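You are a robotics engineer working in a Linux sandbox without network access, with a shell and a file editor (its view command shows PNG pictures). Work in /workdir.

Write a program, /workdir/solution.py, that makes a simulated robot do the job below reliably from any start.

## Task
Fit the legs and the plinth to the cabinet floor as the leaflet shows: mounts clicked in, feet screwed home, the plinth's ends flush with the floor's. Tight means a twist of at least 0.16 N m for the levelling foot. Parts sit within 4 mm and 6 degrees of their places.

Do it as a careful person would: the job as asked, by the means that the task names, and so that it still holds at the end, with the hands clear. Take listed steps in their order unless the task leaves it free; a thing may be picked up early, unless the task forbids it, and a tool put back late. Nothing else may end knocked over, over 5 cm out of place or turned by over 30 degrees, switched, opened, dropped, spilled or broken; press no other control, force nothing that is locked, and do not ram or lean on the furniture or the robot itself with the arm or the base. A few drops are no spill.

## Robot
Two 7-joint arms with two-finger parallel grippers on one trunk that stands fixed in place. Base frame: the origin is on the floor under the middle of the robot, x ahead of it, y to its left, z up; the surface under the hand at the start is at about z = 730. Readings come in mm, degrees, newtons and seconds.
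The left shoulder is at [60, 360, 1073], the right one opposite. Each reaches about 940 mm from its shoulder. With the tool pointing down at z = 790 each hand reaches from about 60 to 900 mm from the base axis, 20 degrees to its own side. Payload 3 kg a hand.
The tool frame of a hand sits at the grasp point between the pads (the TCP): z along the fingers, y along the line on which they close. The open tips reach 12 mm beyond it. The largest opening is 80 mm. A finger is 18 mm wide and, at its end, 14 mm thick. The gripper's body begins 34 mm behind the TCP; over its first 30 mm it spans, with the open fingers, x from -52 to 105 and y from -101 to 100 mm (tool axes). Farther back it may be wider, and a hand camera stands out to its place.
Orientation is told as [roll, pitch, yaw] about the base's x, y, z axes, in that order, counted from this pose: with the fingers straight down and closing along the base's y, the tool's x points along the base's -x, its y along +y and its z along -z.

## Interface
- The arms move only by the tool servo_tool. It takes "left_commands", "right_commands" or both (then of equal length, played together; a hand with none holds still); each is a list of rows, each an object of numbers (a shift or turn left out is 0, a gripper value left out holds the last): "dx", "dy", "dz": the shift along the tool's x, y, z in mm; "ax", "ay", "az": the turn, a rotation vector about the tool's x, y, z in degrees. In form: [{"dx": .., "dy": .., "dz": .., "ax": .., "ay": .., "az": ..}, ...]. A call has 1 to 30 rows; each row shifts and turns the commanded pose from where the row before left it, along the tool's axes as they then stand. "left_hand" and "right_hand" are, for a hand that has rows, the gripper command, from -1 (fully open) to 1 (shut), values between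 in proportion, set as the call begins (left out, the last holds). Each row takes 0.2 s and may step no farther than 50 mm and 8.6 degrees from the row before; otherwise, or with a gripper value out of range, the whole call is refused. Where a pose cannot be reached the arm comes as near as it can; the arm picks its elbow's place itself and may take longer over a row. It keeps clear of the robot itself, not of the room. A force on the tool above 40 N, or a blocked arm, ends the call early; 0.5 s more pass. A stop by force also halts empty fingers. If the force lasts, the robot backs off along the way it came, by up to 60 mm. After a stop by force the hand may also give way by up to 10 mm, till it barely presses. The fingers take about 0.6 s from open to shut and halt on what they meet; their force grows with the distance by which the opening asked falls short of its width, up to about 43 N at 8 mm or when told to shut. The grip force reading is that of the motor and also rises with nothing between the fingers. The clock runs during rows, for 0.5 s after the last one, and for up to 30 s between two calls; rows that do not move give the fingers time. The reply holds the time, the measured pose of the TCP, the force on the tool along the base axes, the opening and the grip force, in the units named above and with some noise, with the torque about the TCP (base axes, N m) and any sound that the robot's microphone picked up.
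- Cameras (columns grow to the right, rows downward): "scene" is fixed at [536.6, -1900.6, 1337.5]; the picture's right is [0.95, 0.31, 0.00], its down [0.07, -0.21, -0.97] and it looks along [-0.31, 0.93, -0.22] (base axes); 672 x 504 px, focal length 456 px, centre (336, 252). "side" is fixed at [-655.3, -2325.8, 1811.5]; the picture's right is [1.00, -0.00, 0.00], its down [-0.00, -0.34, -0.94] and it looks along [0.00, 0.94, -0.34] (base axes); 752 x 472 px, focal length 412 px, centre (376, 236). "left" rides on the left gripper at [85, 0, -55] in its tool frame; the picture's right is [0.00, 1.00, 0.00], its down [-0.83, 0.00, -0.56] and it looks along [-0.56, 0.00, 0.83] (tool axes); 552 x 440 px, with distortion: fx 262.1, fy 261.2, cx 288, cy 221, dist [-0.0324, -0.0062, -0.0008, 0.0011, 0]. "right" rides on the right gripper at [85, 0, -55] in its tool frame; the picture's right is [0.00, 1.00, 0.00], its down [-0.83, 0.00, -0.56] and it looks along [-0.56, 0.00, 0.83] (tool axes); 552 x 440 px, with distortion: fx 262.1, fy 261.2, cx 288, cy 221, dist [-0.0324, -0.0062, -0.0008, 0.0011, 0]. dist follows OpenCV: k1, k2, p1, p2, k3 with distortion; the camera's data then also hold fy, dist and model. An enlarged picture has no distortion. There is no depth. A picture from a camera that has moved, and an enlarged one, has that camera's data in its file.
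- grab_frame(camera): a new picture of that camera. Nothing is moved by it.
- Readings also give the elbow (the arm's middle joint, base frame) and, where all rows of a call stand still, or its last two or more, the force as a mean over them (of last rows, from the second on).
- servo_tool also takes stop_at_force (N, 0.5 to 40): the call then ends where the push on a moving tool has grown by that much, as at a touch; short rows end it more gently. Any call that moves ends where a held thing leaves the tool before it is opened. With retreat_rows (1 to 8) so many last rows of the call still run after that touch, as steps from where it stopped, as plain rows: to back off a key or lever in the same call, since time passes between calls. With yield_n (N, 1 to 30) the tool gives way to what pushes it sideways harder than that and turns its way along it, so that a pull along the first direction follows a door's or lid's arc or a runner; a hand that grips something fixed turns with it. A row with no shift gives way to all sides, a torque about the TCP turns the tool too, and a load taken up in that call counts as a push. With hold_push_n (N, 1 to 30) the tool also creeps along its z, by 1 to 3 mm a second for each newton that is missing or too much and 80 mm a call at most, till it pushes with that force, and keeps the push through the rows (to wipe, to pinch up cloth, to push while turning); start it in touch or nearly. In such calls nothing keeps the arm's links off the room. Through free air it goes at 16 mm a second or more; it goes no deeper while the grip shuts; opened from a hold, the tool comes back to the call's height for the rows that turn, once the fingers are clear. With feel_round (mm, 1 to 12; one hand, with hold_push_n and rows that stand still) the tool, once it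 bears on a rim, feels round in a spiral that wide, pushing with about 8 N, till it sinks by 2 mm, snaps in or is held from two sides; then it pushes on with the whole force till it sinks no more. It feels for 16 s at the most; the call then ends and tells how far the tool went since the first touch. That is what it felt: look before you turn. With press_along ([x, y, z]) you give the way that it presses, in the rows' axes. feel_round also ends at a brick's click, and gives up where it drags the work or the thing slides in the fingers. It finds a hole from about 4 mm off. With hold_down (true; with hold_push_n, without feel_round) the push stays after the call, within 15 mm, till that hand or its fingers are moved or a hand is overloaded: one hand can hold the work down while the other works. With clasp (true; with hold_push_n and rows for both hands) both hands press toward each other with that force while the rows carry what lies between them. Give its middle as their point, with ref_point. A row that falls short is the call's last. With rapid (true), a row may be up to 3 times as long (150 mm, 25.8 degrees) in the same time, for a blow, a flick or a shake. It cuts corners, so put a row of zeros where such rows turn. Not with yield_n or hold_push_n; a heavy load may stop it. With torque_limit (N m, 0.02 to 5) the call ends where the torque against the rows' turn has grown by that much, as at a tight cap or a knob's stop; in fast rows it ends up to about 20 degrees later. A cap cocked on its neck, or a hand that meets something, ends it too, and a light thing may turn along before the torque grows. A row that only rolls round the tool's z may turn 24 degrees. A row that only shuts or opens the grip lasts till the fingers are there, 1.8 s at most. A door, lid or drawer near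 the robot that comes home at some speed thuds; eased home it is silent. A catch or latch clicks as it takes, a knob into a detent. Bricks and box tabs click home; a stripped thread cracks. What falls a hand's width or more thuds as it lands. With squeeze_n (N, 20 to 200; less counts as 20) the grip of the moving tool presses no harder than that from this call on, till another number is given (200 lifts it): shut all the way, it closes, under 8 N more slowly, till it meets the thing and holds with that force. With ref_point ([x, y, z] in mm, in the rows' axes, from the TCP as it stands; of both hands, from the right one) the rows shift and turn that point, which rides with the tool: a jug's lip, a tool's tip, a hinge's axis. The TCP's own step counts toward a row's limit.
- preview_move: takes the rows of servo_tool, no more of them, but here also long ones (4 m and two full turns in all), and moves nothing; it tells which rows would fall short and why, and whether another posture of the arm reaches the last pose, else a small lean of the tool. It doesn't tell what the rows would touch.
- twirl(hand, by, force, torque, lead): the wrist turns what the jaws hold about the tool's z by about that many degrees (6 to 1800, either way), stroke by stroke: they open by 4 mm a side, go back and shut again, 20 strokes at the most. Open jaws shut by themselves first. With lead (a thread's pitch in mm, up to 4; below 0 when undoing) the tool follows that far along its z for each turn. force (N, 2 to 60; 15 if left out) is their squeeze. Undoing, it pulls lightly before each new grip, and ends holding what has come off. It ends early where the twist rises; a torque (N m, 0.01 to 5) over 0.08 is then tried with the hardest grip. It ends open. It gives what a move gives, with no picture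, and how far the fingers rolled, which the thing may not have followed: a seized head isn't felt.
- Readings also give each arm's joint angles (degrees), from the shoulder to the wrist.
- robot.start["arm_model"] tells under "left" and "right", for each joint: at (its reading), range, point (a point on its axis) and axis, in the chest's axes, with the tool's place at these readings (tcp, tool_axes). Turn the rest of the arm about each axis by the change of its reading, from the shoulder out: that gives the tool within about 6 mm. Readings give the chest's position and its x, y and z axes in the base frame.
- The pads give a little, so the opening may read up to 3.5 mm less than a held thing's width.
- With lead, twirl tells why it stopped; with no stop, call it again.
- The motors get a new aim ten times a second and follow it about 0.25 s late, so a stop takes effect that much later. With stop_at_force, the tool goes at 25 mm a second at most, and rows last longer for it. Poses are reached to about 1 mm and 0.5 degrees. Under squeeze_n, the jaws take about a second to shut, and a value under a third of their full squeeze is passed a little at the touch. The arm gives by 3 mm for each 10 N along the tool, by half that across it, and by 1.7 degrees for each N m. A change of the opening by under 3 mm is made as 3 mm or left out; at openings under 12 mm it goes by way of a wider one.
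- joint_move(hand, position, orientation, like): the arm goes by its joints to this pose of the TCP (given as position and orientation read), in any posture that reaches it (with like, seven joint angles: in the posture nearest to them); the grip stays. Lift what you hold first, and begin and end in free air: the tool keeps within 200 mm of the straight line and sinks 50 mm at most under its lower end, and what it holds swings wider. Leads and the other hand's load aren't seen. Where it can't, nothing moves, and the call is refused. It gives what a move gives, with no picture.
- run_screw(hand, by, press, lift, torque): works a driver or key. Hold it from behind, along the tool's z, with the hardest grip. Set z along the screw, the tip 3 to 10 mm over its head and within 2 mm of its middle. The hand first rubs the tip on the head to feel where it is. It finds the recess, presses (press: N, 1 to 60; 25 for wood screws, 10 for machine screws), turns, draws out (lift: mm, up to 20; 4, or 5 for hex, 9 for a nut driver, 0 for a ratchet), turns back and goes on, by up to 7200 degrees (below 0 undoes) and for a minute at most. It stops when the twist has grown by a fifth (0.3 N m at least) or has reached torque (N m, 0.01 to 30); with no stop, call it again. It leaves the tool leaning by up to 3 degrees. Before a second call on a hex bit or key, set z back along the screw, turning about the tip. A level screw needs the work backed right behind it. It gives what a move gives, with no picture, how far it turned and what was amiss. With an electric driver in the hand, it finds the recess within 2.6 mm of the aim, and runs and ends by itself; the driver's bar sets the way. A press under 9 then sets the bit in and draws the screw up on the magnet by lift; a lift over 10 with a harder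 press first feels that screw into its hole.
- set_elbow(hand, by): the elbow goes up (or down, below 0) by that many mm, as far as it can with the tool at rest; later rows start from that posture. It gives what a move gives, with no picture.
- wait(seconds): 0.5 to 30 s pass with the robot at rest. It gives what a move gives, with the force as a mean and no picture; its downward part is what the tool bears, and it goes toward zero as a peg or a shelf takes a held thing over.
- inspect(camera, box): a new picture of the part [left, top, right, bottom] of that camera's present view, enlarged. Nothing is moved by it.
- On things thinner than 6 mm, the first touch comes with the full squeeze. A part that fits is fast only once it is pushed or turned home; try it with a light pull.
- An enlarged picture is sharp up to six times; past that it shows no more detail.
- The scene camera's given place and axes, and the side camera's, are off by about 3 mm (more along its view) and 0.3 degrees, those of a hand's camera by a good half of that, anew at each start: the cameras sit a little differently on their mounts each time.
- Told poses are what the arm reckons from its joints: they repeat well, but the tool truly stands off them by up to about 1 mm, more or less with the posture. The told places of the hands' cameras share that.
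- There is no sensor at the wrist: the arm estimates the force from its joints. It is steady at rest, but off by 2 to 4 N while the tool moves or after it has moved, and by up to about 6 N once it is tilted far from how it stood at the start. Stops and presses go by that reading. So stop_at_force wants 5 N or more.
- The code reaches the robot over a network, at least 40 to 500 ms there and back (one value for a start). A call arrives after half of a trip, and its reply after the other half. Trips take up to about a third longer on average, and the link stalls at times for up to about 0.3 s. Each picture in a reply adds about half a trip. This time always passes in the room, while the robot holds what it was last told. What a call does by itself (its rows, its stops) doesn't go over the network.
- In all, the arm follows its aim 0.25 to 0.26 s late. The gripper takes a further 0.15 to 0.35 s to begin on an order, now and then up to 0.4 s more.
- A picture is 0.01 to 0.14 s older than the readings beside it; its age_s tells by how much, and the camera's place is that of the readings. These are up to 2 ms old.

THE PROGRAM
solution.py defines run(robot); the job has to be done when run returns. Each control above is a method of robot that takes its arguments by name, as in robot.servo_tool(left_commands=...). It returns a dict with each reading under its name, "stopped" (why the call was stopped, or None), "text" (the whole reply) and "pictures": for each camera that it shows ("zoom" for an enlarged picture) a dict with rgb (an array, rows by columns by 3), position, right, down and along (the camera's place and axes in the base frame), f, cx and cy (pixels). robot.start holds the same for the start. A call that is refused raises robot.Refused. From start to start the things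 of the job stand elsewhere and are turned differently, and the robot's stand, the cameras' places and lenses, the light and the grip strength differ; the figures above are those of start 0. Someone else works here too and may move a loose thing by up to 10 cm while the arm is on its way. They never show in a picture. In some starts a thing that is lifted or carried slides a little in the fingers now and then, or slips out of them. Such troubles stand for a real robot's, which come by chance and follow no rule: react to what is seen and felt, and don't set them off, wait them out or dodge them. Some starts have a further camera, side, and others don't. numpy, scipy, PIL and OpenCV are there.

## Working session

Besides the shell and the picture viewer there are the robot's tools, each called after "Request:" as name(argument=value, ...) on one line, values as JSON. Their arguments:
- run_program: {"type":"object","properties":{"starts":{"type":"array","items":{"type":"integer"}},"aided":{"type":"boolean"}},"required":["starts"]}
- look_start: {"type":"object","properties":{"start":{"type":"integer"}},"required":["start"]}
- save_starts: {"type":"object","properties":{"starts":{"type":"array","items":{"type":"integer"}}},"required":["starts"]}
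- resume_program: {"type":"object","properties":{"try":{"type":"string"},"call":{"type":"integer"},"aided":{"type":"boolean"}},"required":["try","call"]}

Start 0 reads:
time: 0.0
left_position: [611.9, 286.6, 1078.4]
left_orientation: [0.0, 0.0, 0.0]
left_ft_force: [0.0, 0.0, 0.0]
left_ft_torque: [0.0, 0.0, 0.0]
left_finger_gap: 80.0
left_grasp_force: 0.2
left_joint angles: [3.6, 1.3, 4.0, 115.9, -0.1, 62.9, 7.7]
left_elbow: [149.1, 349.0, 1387.0]
right_position: [625.4, -284.9, 1027.2]
right_orientation: [0.1, 0.1, -0.1]
right_ft_force: [0.0, 0.0, 0.0]
right_ft_torque: [0.0, 0.0, 0.0]
right_finger_gap: 80.0
right_grasp_force: 0.0
right_joint angles: [5.5, 6.3, 2.1, 117.2, -0.2, 56.5, 7.8]
right_elbow: [176.0, -346.1, 1378.1]
chest position: [-0.1, 0.2, 1073.1]
chest axes: [[1.0, 0.0, 0.0], [0.0, 1.0, 0.0], [0.0, 0.0, 1.0]]
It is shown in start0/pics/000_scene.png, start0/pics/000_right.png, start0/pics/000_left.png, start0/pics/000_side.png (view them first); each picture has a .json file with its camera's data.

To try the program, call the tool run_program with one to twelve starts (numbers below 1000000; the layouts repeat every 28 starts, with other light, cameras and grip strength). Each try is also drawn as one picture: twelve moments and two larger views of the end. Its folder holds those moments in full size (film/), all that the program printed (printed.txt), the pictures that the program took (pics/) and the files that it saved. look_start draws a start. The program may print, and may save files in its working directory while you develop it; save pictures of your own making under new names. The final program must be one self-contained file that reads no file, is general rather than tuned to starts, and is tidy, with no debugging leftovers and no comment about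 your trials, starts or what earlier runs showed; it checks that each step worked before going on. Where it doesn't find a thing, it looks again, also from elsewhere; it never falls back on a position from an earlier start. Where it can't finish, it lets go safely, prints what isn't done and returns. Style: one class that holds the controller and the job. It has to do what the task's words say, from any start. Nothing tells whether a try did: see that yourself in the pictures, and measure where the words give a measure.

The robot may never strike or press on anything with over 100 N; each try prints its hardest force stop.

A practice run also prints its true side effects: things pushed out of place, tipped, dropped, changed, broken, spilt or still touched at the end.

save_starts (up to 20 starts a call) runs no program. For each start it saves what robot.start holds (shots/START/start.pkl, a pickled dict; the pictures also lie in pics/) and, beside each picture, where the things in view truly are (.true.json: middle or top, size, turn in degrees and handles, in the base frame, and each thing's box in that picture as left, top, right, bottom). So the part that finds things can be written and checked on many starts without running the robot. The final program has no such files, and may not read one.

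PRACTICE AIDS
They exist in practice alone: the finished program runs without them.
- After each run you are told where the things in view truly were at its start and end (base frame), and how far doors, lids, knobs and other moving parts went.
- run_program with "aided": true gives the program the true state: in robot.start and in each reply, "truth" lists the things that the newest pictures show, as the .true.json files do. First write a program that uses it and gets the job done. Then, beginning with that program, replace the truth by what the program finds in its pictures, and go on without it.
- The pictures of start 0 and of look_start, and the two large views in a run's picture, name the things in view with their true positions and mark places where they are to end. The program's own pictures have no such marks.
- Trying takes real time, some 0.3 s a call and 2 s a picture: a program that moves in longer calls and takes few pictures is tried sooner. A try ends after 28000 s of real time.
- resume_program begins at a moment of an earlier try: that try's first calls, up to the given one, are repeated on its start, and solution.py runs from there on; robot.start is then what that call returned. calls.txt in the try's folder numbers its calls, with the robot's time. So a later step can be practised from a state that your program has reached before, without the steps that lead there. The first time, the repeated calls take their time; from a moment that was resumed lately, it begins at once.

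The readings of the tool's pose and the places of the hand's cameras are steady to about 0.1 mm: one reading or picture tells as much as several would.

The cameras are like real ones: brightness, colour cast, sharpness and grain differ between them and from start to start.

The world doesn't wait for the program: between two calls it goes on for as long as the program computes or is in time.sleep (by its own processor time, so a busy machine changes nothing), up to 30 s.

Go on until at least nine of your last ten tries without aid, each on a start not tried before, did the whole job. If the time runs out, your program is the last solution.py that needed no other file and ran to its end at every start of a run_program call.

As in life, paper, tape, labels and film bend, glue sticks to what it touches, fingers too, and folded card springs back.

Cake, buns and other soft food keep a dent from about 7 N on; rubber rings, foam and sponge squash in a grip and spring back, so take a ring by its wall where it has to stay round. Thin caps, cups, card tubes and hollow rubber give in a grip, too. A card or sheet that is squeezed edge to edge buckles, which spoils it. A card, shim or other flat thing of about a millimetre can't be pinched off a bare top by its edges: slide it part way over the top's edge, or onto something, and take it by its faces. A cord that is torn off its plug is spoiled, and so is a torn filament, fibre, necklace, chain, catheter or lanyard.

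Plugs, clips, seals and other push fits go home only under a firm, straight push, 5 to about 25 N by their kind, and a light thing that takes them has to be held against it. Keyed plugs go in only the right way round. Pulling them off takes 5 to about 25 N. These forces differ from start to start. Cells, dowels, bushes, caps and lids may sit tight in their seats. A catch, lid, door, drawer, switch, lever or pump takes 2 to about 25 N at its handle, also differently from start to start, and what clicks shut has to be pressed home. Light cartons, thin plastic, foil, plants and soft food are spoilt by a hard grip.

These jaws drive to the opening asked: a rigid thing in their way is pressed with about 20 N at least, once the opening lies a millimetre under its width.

```bash
cd /workdir; ls -laR . | head -50; nproc; free -g; python3 -c "import numpy, scipy, cv2, PIL; print(numpy.__version__, scipy.__version__, cv2.__version__, PIL.__version__)"; python3 --version
```

```text
.:
total 16
drwxr-xr-x  4 agent agent 4096 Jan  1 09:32 .
drwxr-xr-x 22 root  root  4096 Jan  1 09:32 ..
drwxr-xr-x  2 agent agent 4096 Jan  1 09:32 pics
drwxr-xr-x  3 agent agent 4096 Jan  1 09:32 start0

./pics:
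total 8
drwxr-xr-x 2 agent agent 4096 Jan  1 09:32 .
drwxr-xr-x 4 agent agent 4096 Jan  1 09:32 ..

./start0:
total 12
drwxr-xr-x 3 agent agent 4096 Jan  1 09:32 .
drwxr-xr-x 4 agent agent 4096 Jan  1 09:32 ..
drwxr-xr-x 2 agent agent 4096 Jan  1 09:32 pics

./start0/pics:
total 1604
drwxr-xr-x 2 agent agent   4096 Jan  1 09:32 .
drwxr-xr-x 3 agent agent   4096 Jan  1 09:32 ..
-rw-r--r-- 1 agent agent    269 Jan  1  1970 000_left.json
-rw-r--r-- 1 agent agent 347513 Jan  1  1970 000_left.png
-rw-r--r-- 1 agent agent    274 Jan  1  1970 000_right.json
-rw-r--r-- 1 agent agent 325438 Jan  1  1970 000_right.png
-rw-r--r-- 1 agent agent    197 Jan  1  1970 000_scene.json
-rw-r--r-- 1 agent agent 440810 Jan  1  1970 000_scene.png
-rw-r--r-- 1 agent agent    195 Jan  1  1970 000_side.json
-rw-r--r-- 1 agent agent 496561 Jan  1  1970 000_side.png
2
               total        used        free      shared  buff/cache   available
Mem:               3           0           3           0           0           3
Swap:              0           0           0
2.3.5 1.16.1 4.12.0 12.3.0
Python 3.13.15
```

View /workdir/start0/pics/000_scene.png

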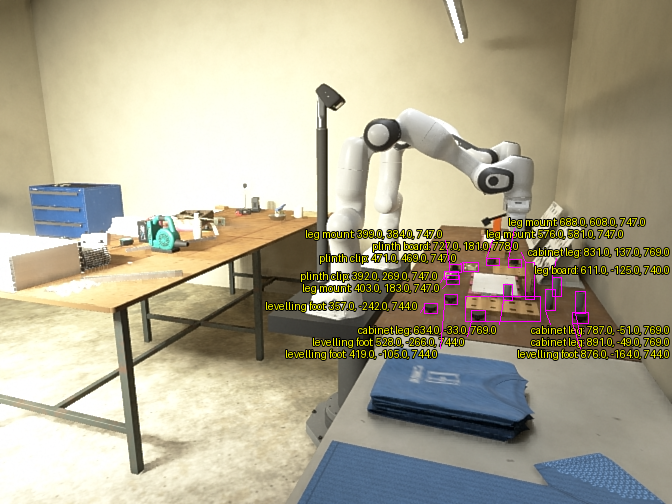

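View /workdir/start0/pics/000_right.png

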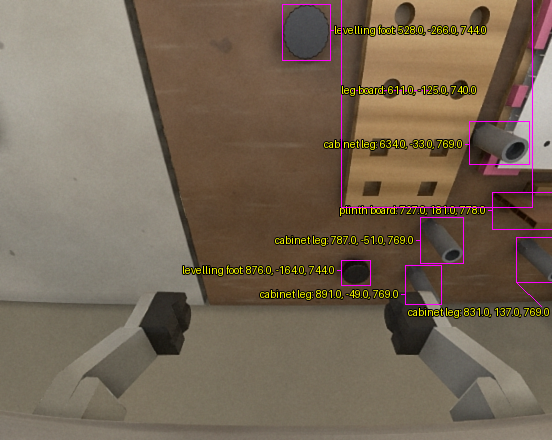

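View /workdir/start0/pics/000_left.png

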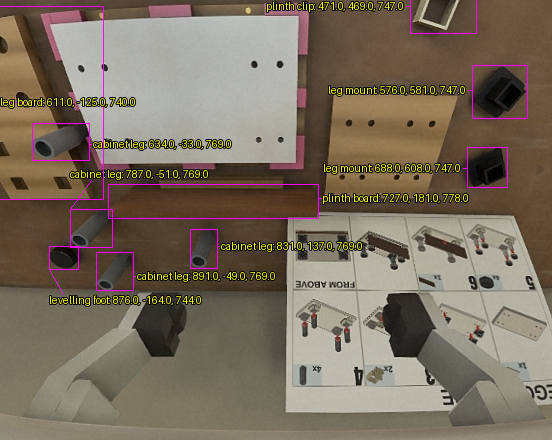

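View /workdir/start0/pics/000_side.png

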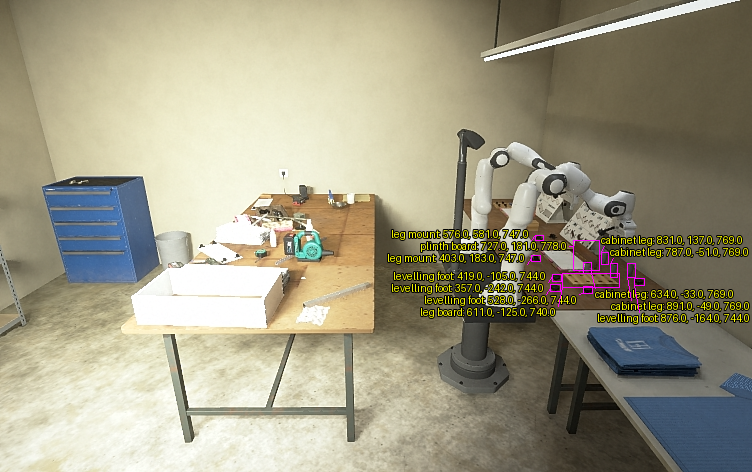

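Request:
save_starts(starts=[0,1,2,3,4,5,6,7,8,9,10,11,12,13,14,15,16,17,18,19])

```text
shots/0: start.pkl, pics/000_scene.true.json, pics/000_right.true.json, pics/000_left.true.json, pics/000_side.true.json
shots/1: start.pkl, pics/000_scene.true.json, pics/000_right.true.json, pics/000_left.true.json, pics/000_side.true.json
shots/2: start.pkl, pics/000_scene.true.json, pics/000_right.true.json, pics/000_left.true.json, pics/000_side.true.json
shots/3: start.pkl, pics/000_scene.true.json, pics/000_right.true.json, pics/000_left.true.json, pics/000_side.true.json
shots/4: start.pkl, pics/000_scene.true.json, pics/000_right.true.json, pics/000_left.true.json, pics/000_side.true.json
shots/5: start.pkl, pics/000_scene.true.json, pics/000_right.true.json, pics/000_left.true.json, pics/000_side.true.json
shots/6: start.pkl, pics/000_scene.true.json, pics/000_right.true.json, pics/000_left.true.json, pics/000_side.true.json
shots/7: start.pkl, pics/000_scene.true.json, pics/000_right.true.json, pics/000_left.true.json, pics/000_side.true.json
shots/8: start.pkl, pics/000_scene.true.json, pics/000_right.true.json, pics/000_left.true.json, pics/000_side.true.json
shots/9: start.pkl, pics/000_scene.true.json, pics/000_right.true.json, pics/000_left.true.json, pics/000_side.true.json
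shots/10: start.pkl, pics/000_scene.true.json, pics/000_right.true.json, pics/000_left.true.json, pics/000_side.true.json
shots/11: start.pkl, pics/000_scene.true.json, pics/000_right.true.json, pics/000_left.true.json, pics/000_side.true.json
shots/12: start.pkl, pics/000_scene.true.json, pics/000_right.true.json, pics/000_left.true.json, pics/000_side.true.json
shots/13: start.pkl, pics/000_scene.true.json, pics/000_right.true.json, pics/000_left.true.json, pics/000_side.true.json
shots/14: start.pkl, pics/000_scene.true.json, pics/000_right.true.json, pics/000_left.true.json, pics/000_side.true.json
shots/15: start.pkl, pics/000_scene.true.json, pics/000_right.true.json, pics/000_left.true.json, pics/000_side.true.json
shots/16: start.pkl, pics/000_scene.true.json, pics/000_right.true.json, pics/000_left.true.json, pics/000_side.true.json
shots/17: start.pkl, pics/000_scene.true.json, pics/000_right.true.json, pics/000_left.true.json, pics/000_side.true.json
shots/18: start.pkl, pics/000_scene.true.json, pics/000_right.true.json, pics/000_left.true.json, pics/000_side.true.json
shots/19: start.pkl, pics/000_scene.true.json, pics/000_right.true.json, pics/000_left.true.json, pics/000_side.true.json
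```

```bash
cd /workdir; cat start0/pics/*.json; ls -R shots | head -40
```

```text
{"position": [526.9, 287.2, 1133.4], "right": [0.0, 1.0, 0.0002], "down": [0.8269, -0.0001, 0.5624], "along": [0.5624, 0.0002, -0.8269], "f": 262.1, "cx": 288.0, "cy": 221.0, "fy": 261.2, "dist": [-0.0324, -0.0062, -0.0008, 0.0011, 0], "model": "radial", "age_s": 0.04}{"position": [539.9, -284.8, 1082.9], "right": [0.0017, 1.0, 0.0014], "down": [0.8277, -0.0021, 0.5612], "along": [0.5612, 0.0002, -0.8277], "f": 262.1, "cx": 288.0, "cy": 221.0, "fy": 261.2, "dist": [-0.0324, -0.0062, -0.0008, 0.0011, 0], "model": "radial", "age_s": 0.046}{"position": [536.6, -1900.6, 1337.5], "right": [0.9493, 0.3145, 0.0], "down": [0.0704, -0.2124, -0.9747], "along": [-0.3065, 0.9252, -0.2237], "f": 455.6, "cx": 336.0, "cy": 252.0, "age_s": 0.053}{"position": [-655.3, -2325.8, 1811.5], "right": [1.0, -0.0035, 0.0], "down": [-0.0012, -0.3375, -0.9413], "along": [0.0033, 0.9413, -0.3375], "f": 411.8, "cx": 376.0, "cy": 236.0, "age_s": 0.04}shots:
0
1
10
11
12
13
14
15
16
17
18
19
2
3
4
5
6
7
8
9

shots/0:
pics
start.pkl

shots/0/pics:
000_left.json
000_left.png
000_left.true.json
000_right.json
000_right.png
000_right.true.json
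000_scene.json
000_scene.png
000_scene.true.json
000_side.json
000_side.png
000_side.true.json
```

```bash
cd /workdir; python3 -c "
import json,pickle
for c in ['scene','left','right']:
    d=json.load(open(f'shots/0/pics/000_{c}.true.json'))
    print(c, type(d))
    for t in (d if isinstance(d,list) else d.get('things',d)): print('  ',t)
s=pickle.load(open('shots/0/start.pkl','rb'))
for k,v in s.items():
    if k=='pictures':
        for kk,vv in v.items(): print(kk,{a:(b if a!='rgb' else b.shape) for a,b in vv.items()})
    else: print(k,':',v)
"
```

```text
scene <class 'dict'>
   {'name': 'cabinet leg', 'centre': [787.0, -51.0, 769.0], 'size': [29.0, 29.0, 78.0], 'yaw': -41.0, 'tilt': 0, 'foot_top_z': [730.0, 807.0], 'box': [545, 289, 555, 310]}
   {'name': 'cabinet leg', 'centre': [831.0, 137.0, 769.0], 'size': [29.0, 29.0, 78.0], 'yaw': 18.0, 'tilt': 0, 'foot_top_z': [730.0, 807.0], 'box': [552, 277, 561, 296]}
   {'name': 'cabinet leg', 'centre': [634.0, -33.0, 769.0], 'size': [29.0, 29.0, 78.0], 'yaw': 106.0, 'tilt': 0, 'foot_top_z': [730.0, 807.0], 'box': [503, 284, 512, 300]}
   {'name': 'cabinet leg', 'centre': [891.0, -49.0, 769.0], 'size': [29.0, 29.0, 78.0], 'yaw': -10.0, 'tilt': 0, 'foot_top_z': [730.0, 807.0], 'box': [575, 291, 585, 313]}
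   {'name': 'plinth clip', 'centre': [471.0, 469.0, 747.0], 'size': [37.0, 64.0, 34.0], 'yaw': -102.0, 'tilt': 0, 'foot_top_z': [730.0, 764.0], 'box': [463, 262, 478, 271]}
   {'name': 'plinth clip', 'centre': [392.0, 269.0, 747.0], 'size': [37.0, 64.0, 34.0], 'yaw': 45.0, 'tilt': 0, 'foot_top_z': [730.0, 764.0], 'box': [444, 271, 458, 279]}
   {'name': 'plinth board', 'centre': [727.0, 181.0, 778.0], 'size': [300.0, 10.0, 85.0], 'yaw': -90.0, 'tilt': 0, 'foot_top_z': [736.0, 821.0], 'box': [525, 262, 534, 299]}
   {'name': 'leg mount', 'centre': [576.0, 581.0, 747.0], 'size': [52.0, 52.0, 35.0], 'yaw': -27.0, 'tilt': 0, 'foot_top_z': [730.0, 765.0], 'box': [486, 258, 499, 265]}
   {'name': 'levelling foot', 'centre': [876.0, -164.0, 744.0], 'size': [47.0, 47.0, 29.0], 'yaw': 160.0, 'tilt': 0, 'foot_top_z': [730.0, 759.0], 'box': [572, 312, 588, 323]}
   {'name': 'leg mount', 'centre': [403.0, 183.0, 747.0], 'size': [52.0, 52.0, 35.0], 'yaw': 175.0, 'tilt': 0, 'foot_top_z': [730.0, 765.0], 'box': [446, 275, 459, 284]}
   {'name': 'levelling foot', 'centre': [357.0, -242.0, 744.0], 'size': [47.0, 47.0, 29.0], 'yaw': 48.0, 'tilt': 0, 'foot_top_z': [730.0, 759.0], 'box': [424, 303, 437, 313]}
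   {'name': 'leg mount', 'centre': [399.0, 384.0, 747.0], 'size': [52.0, 52.0, 35.0], 'yaw': -74.0, 'tilt': 0, 'foot_top_z': [730.0, 765.0], 'box': [449, 264, 461, 272]}
   {'name': 'levelling foot', 'centre': [528.0, -266.0, 744.0], 'size': [47.0, 47.0, 29.0], 'yaw': -128.0, 'tilt': 0, 'foot_top_z': [730.0, 759.0], 'box': [471, 310, 485, 321]}
   {'name': 'leg mount', 'centre': [688.0, 608.0, 747.0], 'size': [52.0, 52.0, 35.0], 'yaw': 121.0, 'tilt': 0, 'foot_top_z': [730.0, 765.0], 'box': [508, 259, 521, 267]}
   {'name': 'levelling foot', 'centre': [419.0, -105.0, 744.0], 'size': [47.0, 47.0, 29.0], 'yaw': 150.0, 'tilt': 0, 'foot_top_z': [730.0, 759.0], 'box': [444, 294, 457, 304]}
   {'name': 'leg board', 'centre': [611.0, -125.0, 740.0], 'size': [150.0, 260.0, 20.0], 'yaw': -90.0, 'tilt': 0, 'foot_top_z': [730.0, 750.0], 'box': [465, 296, 540, 321]}
left <class 'dict'>
   {'name': 'cabinet leg', 'centre': [787.0, -51.0, 769.0], 'size': [29.0, 29.0, 78.0], 'yaw': -41.0, 'tilt': 0, 'foot_top_z': [730.0, 807.0], 'box': [70, 209, 112, 247]}
   {'name': 'cabinet leg', 'centre': [831.0, 137.0, 769.0], 'size': [29.0, 29.0, 78.0], 'yaw': 18.0, 'tilt': 0, 'foot_top_z': [730.0, 807.0], 'box': [190, 229, 217, 268]}
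   {'name': 'cabinet leg', 'centre': [634.0, -33.0, 769.0], 'size': [29.0, 29.0, 78.0], 'yaw': 106.0, 'tilt': 0, 'foot_top_z': [730.0, 807.0], 'box': [32, 123, 89, 160]}
   {'name': 'cabinet leg', 'centre': [891.0, -49.0, 769.0], 'size': [29.0, 29.0, 78.0], 'yaw': -10.0, 'tilt': 0, 'foot_top_z': [730.0, 807.0], 'box': [96, 252, 133, 290]}
   {'name': 'plinth clip', 'centre': [471.0, 469.0, 747.0], 'size': [37.0, 64.0, 34.0], 'yaw': -102.0, 'tilt': 0, 'foot_top_z': [730.0, 764.0], 'box': [410, -33, 476, 33]}
   {'name': 'plinth clip', 'centre': [392.0, 269.0, 747.0], 'size': [37.0, 64.0, 34.0], 'yaw': 45.0, 'tilt': 0, 'foot_top_z': [730.0, 764.0]}
   {'name': 'plinth board', 'centre': [727.0, 181.0, 778.0], 'size': [300.0, 10.0, 85.0], 'yaw': -90.0, 'tilt': 0, 'foot_top_z': [736.0, 821.0], 'box': [108, 184, 318, 218]}
   {'name': 'leg mount', 'centre': [576.0, 581.0, 747.0], 'size': [52.0, 52.0, 35.0], 'yaw': -27.0, 'tilt': 0, 'foot_top_z': [730.0, 765.0], 'box': [472, 65, 527, 118]}
   {'name': 'levelling foot', 'centre': [876.0, -164.0, 744.0], 'size': [47.0, 47.0, 29.0], 'yaw': 160.0, 'tilt': 0, 'foot_top_z': [730.0, 759.0], 'box': [49, 246, 78, 269]}
   {'name': 'leg mount', 'centre': [403.0, 183.0, 747.0], 'size': [52.0, 52.0, 35.0], 'yaw': 175.0, 'tilt': 0, 'foot_top_z': [730.0, 765.0]}
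   {'name': 'levelling foot', 'centre': [357.0, -242.0, 744.0], 'size': [47.0, 47.0, 29.0], 'yaw': 48.0, 'tilt': 0, 'foot_top_z': [730.0, 759.0]}
   {'name': 'leg mount', 'centre': [399.0, 384.0, 747.0], 'size': [52.0, 52.0, 35.0], 'yaw': -74.0, 'tilt': 0, 'foot_top_z': [730.0, 765.0]}
   {'name': 'levelling foot', 'centre': [528.0, -266.0, 744.0], 'size': [47.0, 47.0, 29.0], 'yaw': -128.0, 'tilt': 0, 'foot_top_z': [730.0, 759.0]}
   {'name': 'leg mount', 'centre': [688.0, 608.0, 747.0], 'size': [52.0, 52.0, 35.0], 'yaw': 121.0, 'tilt': 0, 'foot_top_z': [730.0, 765.0], 'box': [467, 147, 507, 187]}
   {'name': 'levelling foot', 'centre': [419.0, -105.0, 744.0], 'size': [47.0, 47.0, 29.0], 'yaw': 150.0, 'tilt': 0, 'foot_top_z': [730.0, 759.0]}
   {'name': 'leg board', 'centre': [611.0, -125.0, 740.0], 'size': [150.0, 260.0, 20.0], 'yaw': -90.0, 'tilt': 0, 'foot_top_z': [730.0, 750.0], 'box': [-21, 6, 103, 199]}
right <class 'dict'>
   {'name': 'cabinet leg', 'centre': [787.0, -51.0, 769.0], 'size': [29.0, 29.0, 78.0], 'yaw': -41.0, 'tilt': 0, 'foot_top_z': [730.0, 807.0], 'box': [420, 217, 463, 263]}
   {'name': 'cabinet leg', 'centre': [831.0, 137.0, 769.0], 'size': [29.0, 29.0, 78.0], 'yaw': 18.0, 'tilt': 0, 'foot_top_z': [730.0, 807.0], 'box': [516, 237, 567, 282]}
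   {'name': 'cabinet leg', 'centre': [634.0, -33.0, 769.0], 'size': [29.0, 29.0, 78.0], 'yaw': 106.0, 'tilt': 0, 'foot_top_z': [730.0, 807.0], 'box': [469, 121, 529, 164]}
   {'name': 'cabinet leg', 'centre': [891.0, -49.0, 769.0], 'size': [29.0, 29.0, 78.0], 'yaw': -10.0, 'tilt': 0, 'foot_top_z': [730.0, 807.0], 'box': [405, 265, 441, 304]}
   {'name': 'plinth clip', 'centre': [471.0, 469.0, 747.0], 'size': [37.0, 64.0, 34.0], 'yaw': -102.0, 'tilt': 0, 'foot_top_z': [730.0, 764.0]}
   {'name': 'plinth clip', 'centre': [392.0, 269.0, 747.0], 'size': [37.0, 64.0, 34.0], 'yaw': 45.0, 'tilt': 0, 'foot_top_z': [730.0, 764.0]}
   {'name': 'plinth board', 'centre': [727.0, 181.0, 778.0], 'size': [300.0, 10.0, 85.0], 'yaw': -90.0, 'tilt': 0, 'foot_top_z': [736.0, 821.0], 'box': [492, 192, 600, 229]}
   {'name': 'leg mount', 'centre': [576.0, 581.0, 747.0], 'size': [52.0, 52.0, 35.0], 'yaw': -27.0, 'tilt': 0, 'foot_top_z': [730.0, 765.0]}
   {'name': 'levelling foot', 'centre': [876.0, -164.0, 744.0], 'size': [47.0, 47.0, 29.0], 'yaw': 160.0, 'tilt': 0, 'foot_top_z': [730.0, 759.0], 'box': [341, 260, 370, 285]}
   {'name': 'leg mount', 'centre': [403.0, 183.0, 747.0], 'size': [52.0, 52.0, 35.0], 'yaw': 175.0, 'tilt': 0, 'foot_top_z': [730.0, 765.0]}
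   {'name': 'levelling foot', 'centre': [357.0, -242.0, 744.0], 'size': [47.0, 47.0, 29.0], 'yaw': 48.0, 'tilt': 0, 'foot_top_z': [730.0, 759.0]}
   {'name': 'leg mount', 'centre': [399.0, 384.0, 747.0], 'size': [52.0, 52.0, 35.0], 'yaw': -74.0, 'tilt': 0, 'foot_top_z': [730.0, 765.0]}
   {'name': 'levelling foot', 'centre': [528.0, -266.0, 744.0], 'size': [47.0, 47.0, 29.0], 'yaw': -128.0, 'tilt': 0, 'foot_top_z': [730.0, 759.0], 'box': [282, 4, 330, 60]}
   {'name': 'leg mount', 'centre': [688.0, 608.0, 747.0], 'size': [52.0, 52.0, 35.0], 'yaw': 121.0, 'tilt': 0, 'foot_top_z': [730.0, 765.0]}
   {'name': 'levelling foot', 'centre': [419.0, -105.0, 744.0], 'size': [47.0, 47.0, 29.0], 'yaw': 150.0, 'tilt': 0, 'foot_top_z': [730.0, 759.0]}
   {'name': 'leg board', 'centre': [611.0, -125.0, 740.0], 'size': [150.0, 260.0, 20.0], 'yaw': -90.0, 'tilt': 0, 'foot_top_z': [730.0, 750.0], 'box': [341, -24, 532, 207]}
stopped : None
text : time: 0.0
left_position: [611.9, 286.6, 1078.4]
left_orientation: [0.0, 0.0, 0.0]
left_ft_force: [0.0, 0.0, 0.0]
left_ft_torque: [0.0, 0.0, 0.0]
left_finger_gap: 80.0
left_grasp_force: 0.2
left_joint angles: [3.6, 1.3, 4.0, 115.9, -0.1, 62.9, 7.7]
left_elbow: [149.1, 349.0, 1387.0]
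right_position: [625.4, -284.9, 1027.2]
right_orientation: [0.1, 0.1, -0.1]
right_ft_force: [0.0, 0.0, 0.0]
right_ft_torque: [0.0, 0.0, 0.0]
right_finger_gap: 80.0
right_grasp_force: 0.0
right_joint angles: [5.5, 6.3, 2.1, 117.2, -0.2, 56.5, 7.8]
right_elbow: [176.0, -346.1, 1378.1]
chest position: [-0.1, 0.2, 1073.1]
chest axes: [[1.0, 0.0, 0.0], [0.0, 1.0, 0.0], [0.0, 0.0, 1.0]]
time : 0.0
left_position : [611.9, 286.6, 1078.4]
left_orientation : [0.0, 0.0, 0.0]
left_ft_force : [0.0, 0.0, 0.0]
left_ft_torque : [0.0, 0.0, 0.0]
left_finger_gap : 80.0
left_grasp_force : 0.2
left_joint angles : [3.6, 1.3, 4.0, 115.9, -0.1, 62.9, 7.7]
left_elbow : [149.1, 349.0, 1387.0]
right_position : [625.4, -284.9, 1027.2]
right_orientation : [0.1, 0.1, -0.1]
right_ft_force : [0.0, 0.0, 0.0]
right_ft_torque : [0.0, 0.0, 0.0]
right_finger_gap : 80.0
right_grasp_force : 0.0
right_joint angles : [5.5, 6.3, 2.1, 117.2, -0.2, 56.5, 7.8]
right_elbow : [176.0, -346.1, 1378.1]
chest position : [-0.1, 0.2, 1073.1]
chest axes : [[1.0, 0.0, 0.0], [0.0, 1.0, 0.0], [0.0, 0.0, 1.0]]
scene {'position': array([  536.6, -1900.6,  1337.5]), 'right': array([0.9493, 0.3145, 0.    ]), 'down': array([ 0.0704, -0.2124, -0.9747]), 'along': array([-0.3065,  0.9252, -0.2237]), 'f': 455.6, 'cx': 336.0, 'cy': 252.0, 'age_s': 0.053, 'rgb': (504, 672, 3)}
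right {'position': array([ 539.9, -284.8, 1082.9]), 'right': array([0.0017, 1.    , 0.0014]), 'down': array([ 0.8277, -0.0021,  0.5612]), 'along': array([ 5.612e-01,  2.000e-04, -8.277e-01]), 'f': 262.1, 'cx': 288.0, 'cy': 221.0, 'fy': 261.2, 'dist': array([-0.0324, -0.0062, -0.0008,  0.0011,  0.    ]), 'model': 'radial', 'age_s': 0.046, 'rgb': (440, 552, 3)}
left {'position': array([ 526.9,  287.2, 1133.4]), 'right': array([0.e+00, 1.e+00, 2.e-04]), 'down': array([ 8.269e-01, -1.000e-04,  5.624e-01]), 'along': array([ 5.624e-01,  2.000e-04, -8.269e-01]), 'f': 262.1, 'cx': 288.0, 'cy': 221.0, 'fy': 261.2, 'dist': array([-0.0324, -0.0062, -0.0008,  0.0011,  0.    ]), 'model': 'radial', 'age_s': 0.04, 'rgb': (440, 552, 3)}
side {'position': array([ -655.3, -2325.8,  1811.5]), 'right': array([ 1.    , -0.0035,  0.    ]), 'down': array([-0.0012, -0.3375, -0.9413]), 'along': array([ 0.0033,  0.9413, -0.3375]), 'f': 411.8, 'cx': 376.0, 'cy': 236.0, 'age_s': 0.04, 'rgb': (472, 752, 3)}
arm_model : {'left': {'at': [3.6, 1.25, 4.01, 115.89, -0.12, 62.86, 7.65], 'range': [[-164.0, 164.0], [-99.0, 99.0], [-164.0, 164.0], [6.0, 174.0], [-164.0, 164.0], [-33.0, 179.0], [-209.0, 119.0]], 'point': [[60.0, 360.0, 0.0], [60.0, 360.0, 0.0], [66.9, 359.6, 315.9], [148.7, 348.6, 314.1], [524.6, 298.2, 212.4], [524.6, 298.2, 212.4], [611.9, 286.5, 105.4]], 'axis': [[0.0, 0.0, -1.0], [0.0628, 0.998, 0.0], [-0.0219, 0.0014, -0.9998], [0.1325, 0.9912, -0.0015], [-0.882, 0.1186, 0.4562], [0.1334, 0.9911, 0.0003], [-0.0001, -0.0003, 1.0]], 'slides': [False, False, False, False, False, False, False], 'tcp': [611.9, 286.5, 5.4], 'tool_axes': [[-1.0, 0.0003, -0.0001], [0.0003, 1.0, 0.0003], [0.0001, 0.0003, -1.0]]}, 'right': {'at': [5.47, 6.34, 2.12, 117.24, -0.17, 56.48, 7.79], 'range': [[-164.0, 164.0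], [-99.0, 99.0], [-164.0, 164.0], [6.0, 174.0], [-164.0, 164.0], [-33.0, 179.0], [-209.0, 119.0]], 'point': [[60.0, -360.0, 0.0], [60.0, -360.0, 0.0], [94.7, -356.7, 314.1], [176.0, -345.8, 305.0], [538.3, -297.0, 161.4], [538.3, -297.0, 161.4], [625.4, -285.0, 54.3]], 'axis': [[0.0, 0.0, 1.0], [-0.0954, 0.9954, 0.0], [0.1099, 0.0105, 0.9939], [-0.132, 0.9912, 0.0041], [0.8256, 0.1122, -0.553], [-0.1336, 0.991, 0.0016], [-0.0011, 0.0015, -1.0]], 'slides': [False, False, False, False, False, False, False], 'tcp': [625.3, -284.9, -45.7], 'tool_axes': [[-1.0, 0.0019, 0.0011], [0.0019, 1.0, 0.0015], [-0.0011, 0.0015, -1.0]]}}
```

```bash
cd /workdir; cat > /tmp/mont.py <<'E'
import pickle,sys,numpy as np,cv2
def mont(starts,out):
    rows=[]
    for s in starts:
        d=pickle.load(open(f'shots/{s}/start.pkl','rb'))
        ims=[d['pictures'][c]['rgb'] for c in ('right','left')]
        ims=[cv2.resize(i,(552,440)) for i in ims]
        im=np.hstack(ims).copy()
        cv2.putText(im,str(s),(10,30),0,1,(255,0,0),2)
        rows.append(im)
    cv2.imwrite(out,np.vstack(rows)[:,:,::-1])
mont([1,2,3],'/tmp/m1.png')
mont([4,5,6],'/tmp/m2.png')
for s in range(20):
    d=pickle.load(open(f'shots/{s}/start.pkl','rb'))
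    print(s,d['left_position'],d['right_position'],d['chest position'],{k:(v['rgb'].shape,v['f']) for k,v in d['pictures'].items()})
E
python3 /tmp/mont.py
```

```text
0 [611.9, 286.6, 1078.4] [625.4, -284.9, 1027.2] [-0.1, 0.2, 1073.1] {'scene': ((504, 672, 3), 455.6), 'right': ((440, 552, 3), 262.1), 'left': ((440, 552, 3), 262.1), 'side': ((472, 752, 3), 411.8)}
1 [658.8, 141.1, 1019.0] [452.1, -312.1, 987.1] [-0.0, -0.1, 1073.0] {'scene': ((504, 672, 3), 340.7), 'right': ((440, 552, 3), 262.1), 'left': ((440, 552, 3), 262.1), 'side': ((472, 752, 3), 310.5)}
2 [523.9, 227.0, 1063.0] [492.3, -272.8, 1044.1] [0.1, -0.1, 1073.0] {'scene': ((504, 672, 3), 421.2), 'right': ((440, 552, 3), 262.1), 'left': ((440, 552, 3), 262.1), 'side': ((472, 752, 3), 368.8)}
3 [480.0, 70.2, 1018.6] [491.1, -287.7, 1021.6] [-0.2, -0.1, 1073.0] {'scene': ((504, 672, 3), 467.7), 'right': ((440, 552, 3), 262.1), 'left': ((440, 552, 3), 262.1), 'side': ((472, 752, 3), 447.7)}
4 [554.7, 13.5, 1021.4] [412.5, -330.1, 987.7] [-0.0, -0.1, 1073.0] {'scene': ((504, 672, 3), 319.4), 'right': ((440, 552, 3), 262.1), 'left': ((440, 552, 3), 262.1), 'side': ((472, 752, 3), 484.8)}
5 [541.6, 288.8, 1025.6] [657.5, -137.6, 1041.2] [0.1, -0.0, 1072.9] {'scene': ((504, 672, 3), 546.3), 'right': ((440, 552, 3), 262.1), 'left': ((440, 552, 3), 262.1), 'side': ((472, 752, 3), 353.6)}
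6 [407.2, 53.4, 1079.8] [441.4, -352.7, 1074.9] [-0.0, -0.0, 1073.1] {'scene': ((504, 672, 3), 361.9), 'right': ((440, 552, 3), 262.1), 'left': ((440, 552, 3), 262.1), 'side': ((472, 752, 3), 345.3)}
7 [620.7, 170.2, 986.3] [611.2, -323.2, 1035.0] [0.1, 0.0, 1072.9] {'scene': ((504, 672, 3), 449.7), 'right': ((440, 552, 3), 262.1), 'left': ((440, 552, 3), 262.1), 'side': ((472, 752, 3), 332.3)}
8 [635.9, 289.6, 1038.7] [533.1, -232.5, 987.0] [-0.1, 0.1, 1072.9] {'scene': ((504, 672, 3), 407.6), 'right': ((440, 552, 3), 262.1), 'left': ((440, 552, 3), 262.1), 'side': ((472, 752, 3), 358.8)}
9 [542.9, 86.9, 1014.4] [519.4, -354.0, 1035.9] [0.0, -0.2, 1073.1] {'scene': ((504, 672, 3), 318.8), 'right': ((440, 552, 3), 262.1), 'left': ((440, 552, 3), 262.1), 'side': ((472, 752, 3), 388.0)}
10 [567.2, 239.4, 1060.6] [548.9, -345.0, 1062.2] [0.2, 0.1, 1073.0] {'scene': ((504, 672, 3), 378.5), 'right': ((440, 552, 3), 262.1), 'left': ((440, 552, 3), 262.1), 'side': ((472, 752, 3), 335.0)}
11 [577.6, 155.3, 993.9] [578.1, -326.3, 1017.2] [-0.0, 0.1, 1072.9] {'scene': ((504, 672, 3), 304.9), 'right': ((440, 552, 3), 262.1), 'left': ((440, 552, 3), 262.1), 'side': ((472, 752, 3), 384.6)}
12 [618.3, 205.6, 1006.4] [473.6, -273.9, 1031.1] [-0.0, 0.1, 1072.9] {'scene': ((504, 672, 3), 533.6), 'right': ((440, 552, 3), 262.1), 'left': ((440, 552, 3), 262.1), 'side': ((472, 752, 3), 410.1)}
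13 [649.1, 109.3, 1009.7] [552.6, -313.4, 1022.3] [0.1, 0.0, 1072.8] {'scene': ((504, 672, 3), 413.4), 'right': ((440, 552, 3), 262.1), 'left': ((440, 552, 3), 262.1), 'side': ((472, 752, 3), 402.3)}
14 [408.5, 38.8, 1051.5] [511.9, -445.9, 1023.5] [0.1, -0.1, 1072.9] {'scene': ((504, 672, 3), 398.5), 'right': ((440, 552, 3), 262.1), 'left': ((440, 552, 3), 262.1), 'side': ((472, 752, 3), 358.5)}
15 [600.3, 284.5, 1002.2] [499.7, -161.1, 1082.3] [-0.1, 0.0, 1073.1] {'scene': ((504, 672, 3), 366.4), 'right': ((440, 552, 3), 262.1), 'left': ((440, 552, 3), 262.1), 'side': ((472, 752, 3), 443.6)}
16 [533.8, 199.5, 1028.6] [509.3, -231.3, 1059.7] [-0.2, 0.0, 1073.0] {'scene': ((504, 672, 3), 399.2), 'right': ((440, 552, 3), 262.1), 'left': ((440, 552, 3), 262.1), 'side': ((472, 752, 3), 400.8)}
17 [584.5, 282.7, 1038.8] [482.3, -226.5, 1052.8] [-0.1, 0.0, 1073.0] {'scene': ((504, 672, 3), 438.9), 'right': ((440, 552, 3), 262.1), 'left': ((440, 552, 3), 262.1), 'side': ((472, 752, 3), 332.0)}
18 [658.8, 218.7, 986.0] [626.8, -249.9, 995.4] [0.2, 0.1, 1072.9] {'scene': ((504, 672, 3), 484.9), 'right': ((440, 552, 3), 262.1), 'left': ((440, 552, 3), 262.1), 'side': ((472, 752, 3), 327.3)}
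19 [590.1, 131.7, 994.5] [482.5, -432.5, 1044.2] [-0.0, -0.0, 1073.0] {'scene': ((504, 672, 3), 316.8), 'right': ((440, 552, 3), 262.1), 'left': ((440, 552, 3), 262.1), 'side': ((472, 752, 3), 395.3)}
```

View /tmp/m1.png

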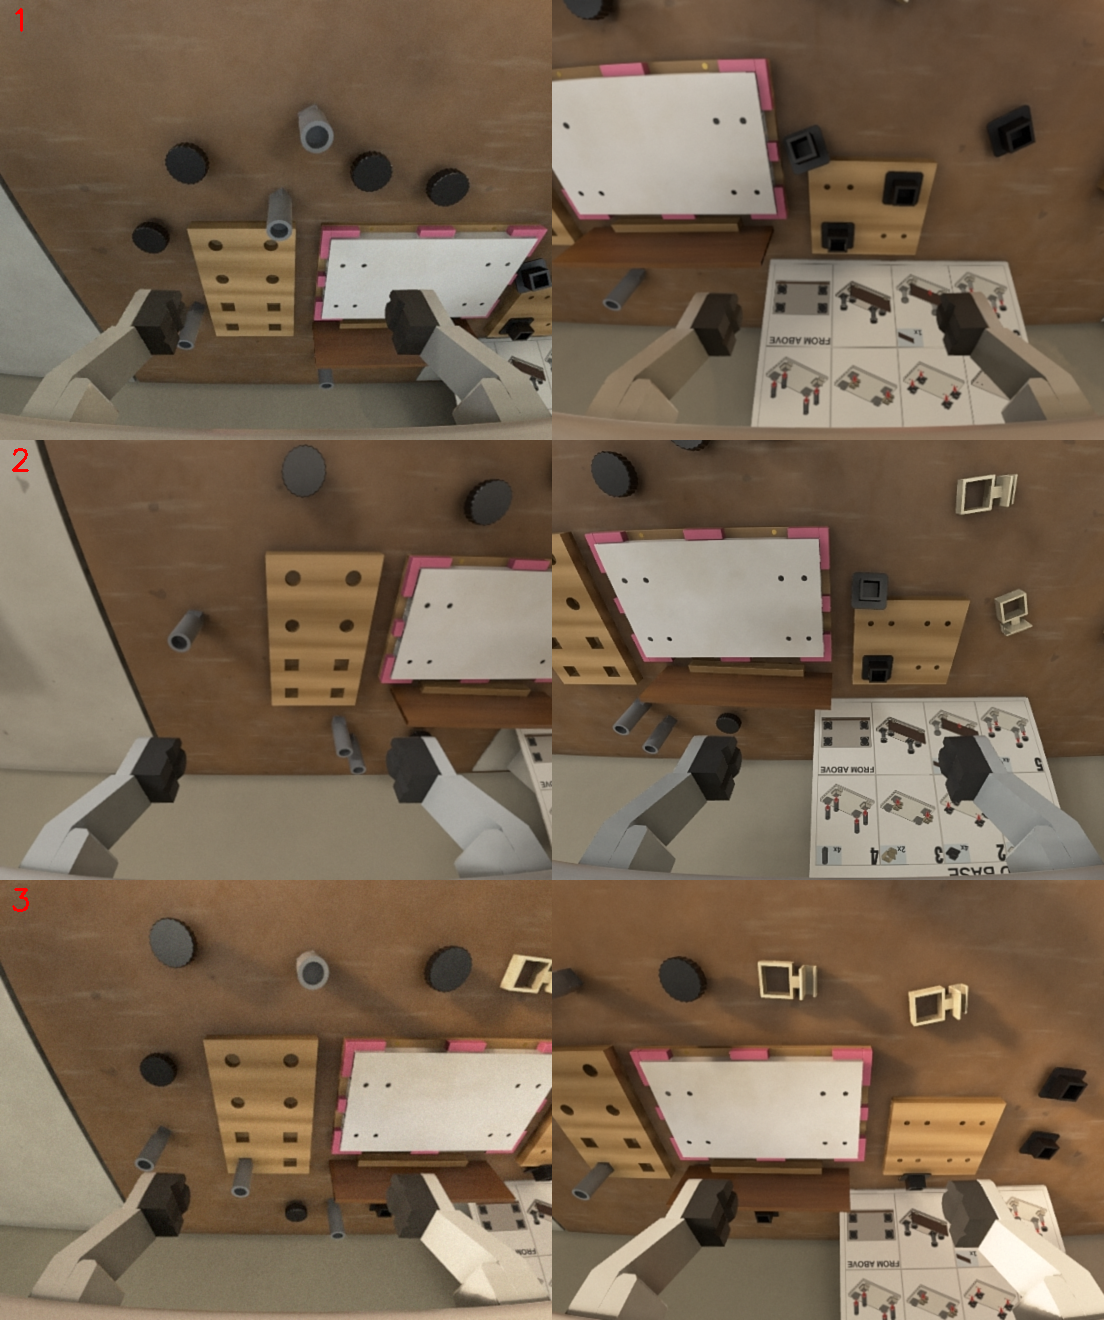

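Request:
save_starts(starts=[20,21,22,23,24,25,26,27])

```text
shots/20: start.pkl, pics/000_scene.true.json, pics/000_right.true.json, pics/000_left.true.json, pics/000_side.true.json
shots/21: start.pkl, pics/000_scene.true.json, pics/000_right.true.json, pics/000_left.true.json, pics/000_side.true.json
shots/22: start.pkl, pics/000_scene.true.json, pics/000_right.true.json, pics/000_left.true.json, pics/000_side.true.json
shots/23: start.pkl, pics/000_scene.true.json, pics/000_right.true.json, pics/000_left.true.json, pics/000_side.true.json
shots/24: start.pkl, pics/000_scene.true.json, pics/000_right.true.json, pics/000_left.true.json, pics/000_side.true.json
shots/25: start.pkl, pics/000_scene.true.json, pics/000_right.true.json, pics/000_left.true.json, pics/000_side.true.json
shots/26: start.pkl, pics/000_scene.true.json, pics/000_right.true.json, pics/000_left.true.json, pics/000_side.true.json
shots/27: start.pkl, pics/000_scene.true.json, pics/000_right.true.json, pics/000_left.true.json, pics/000_side.true.json
```

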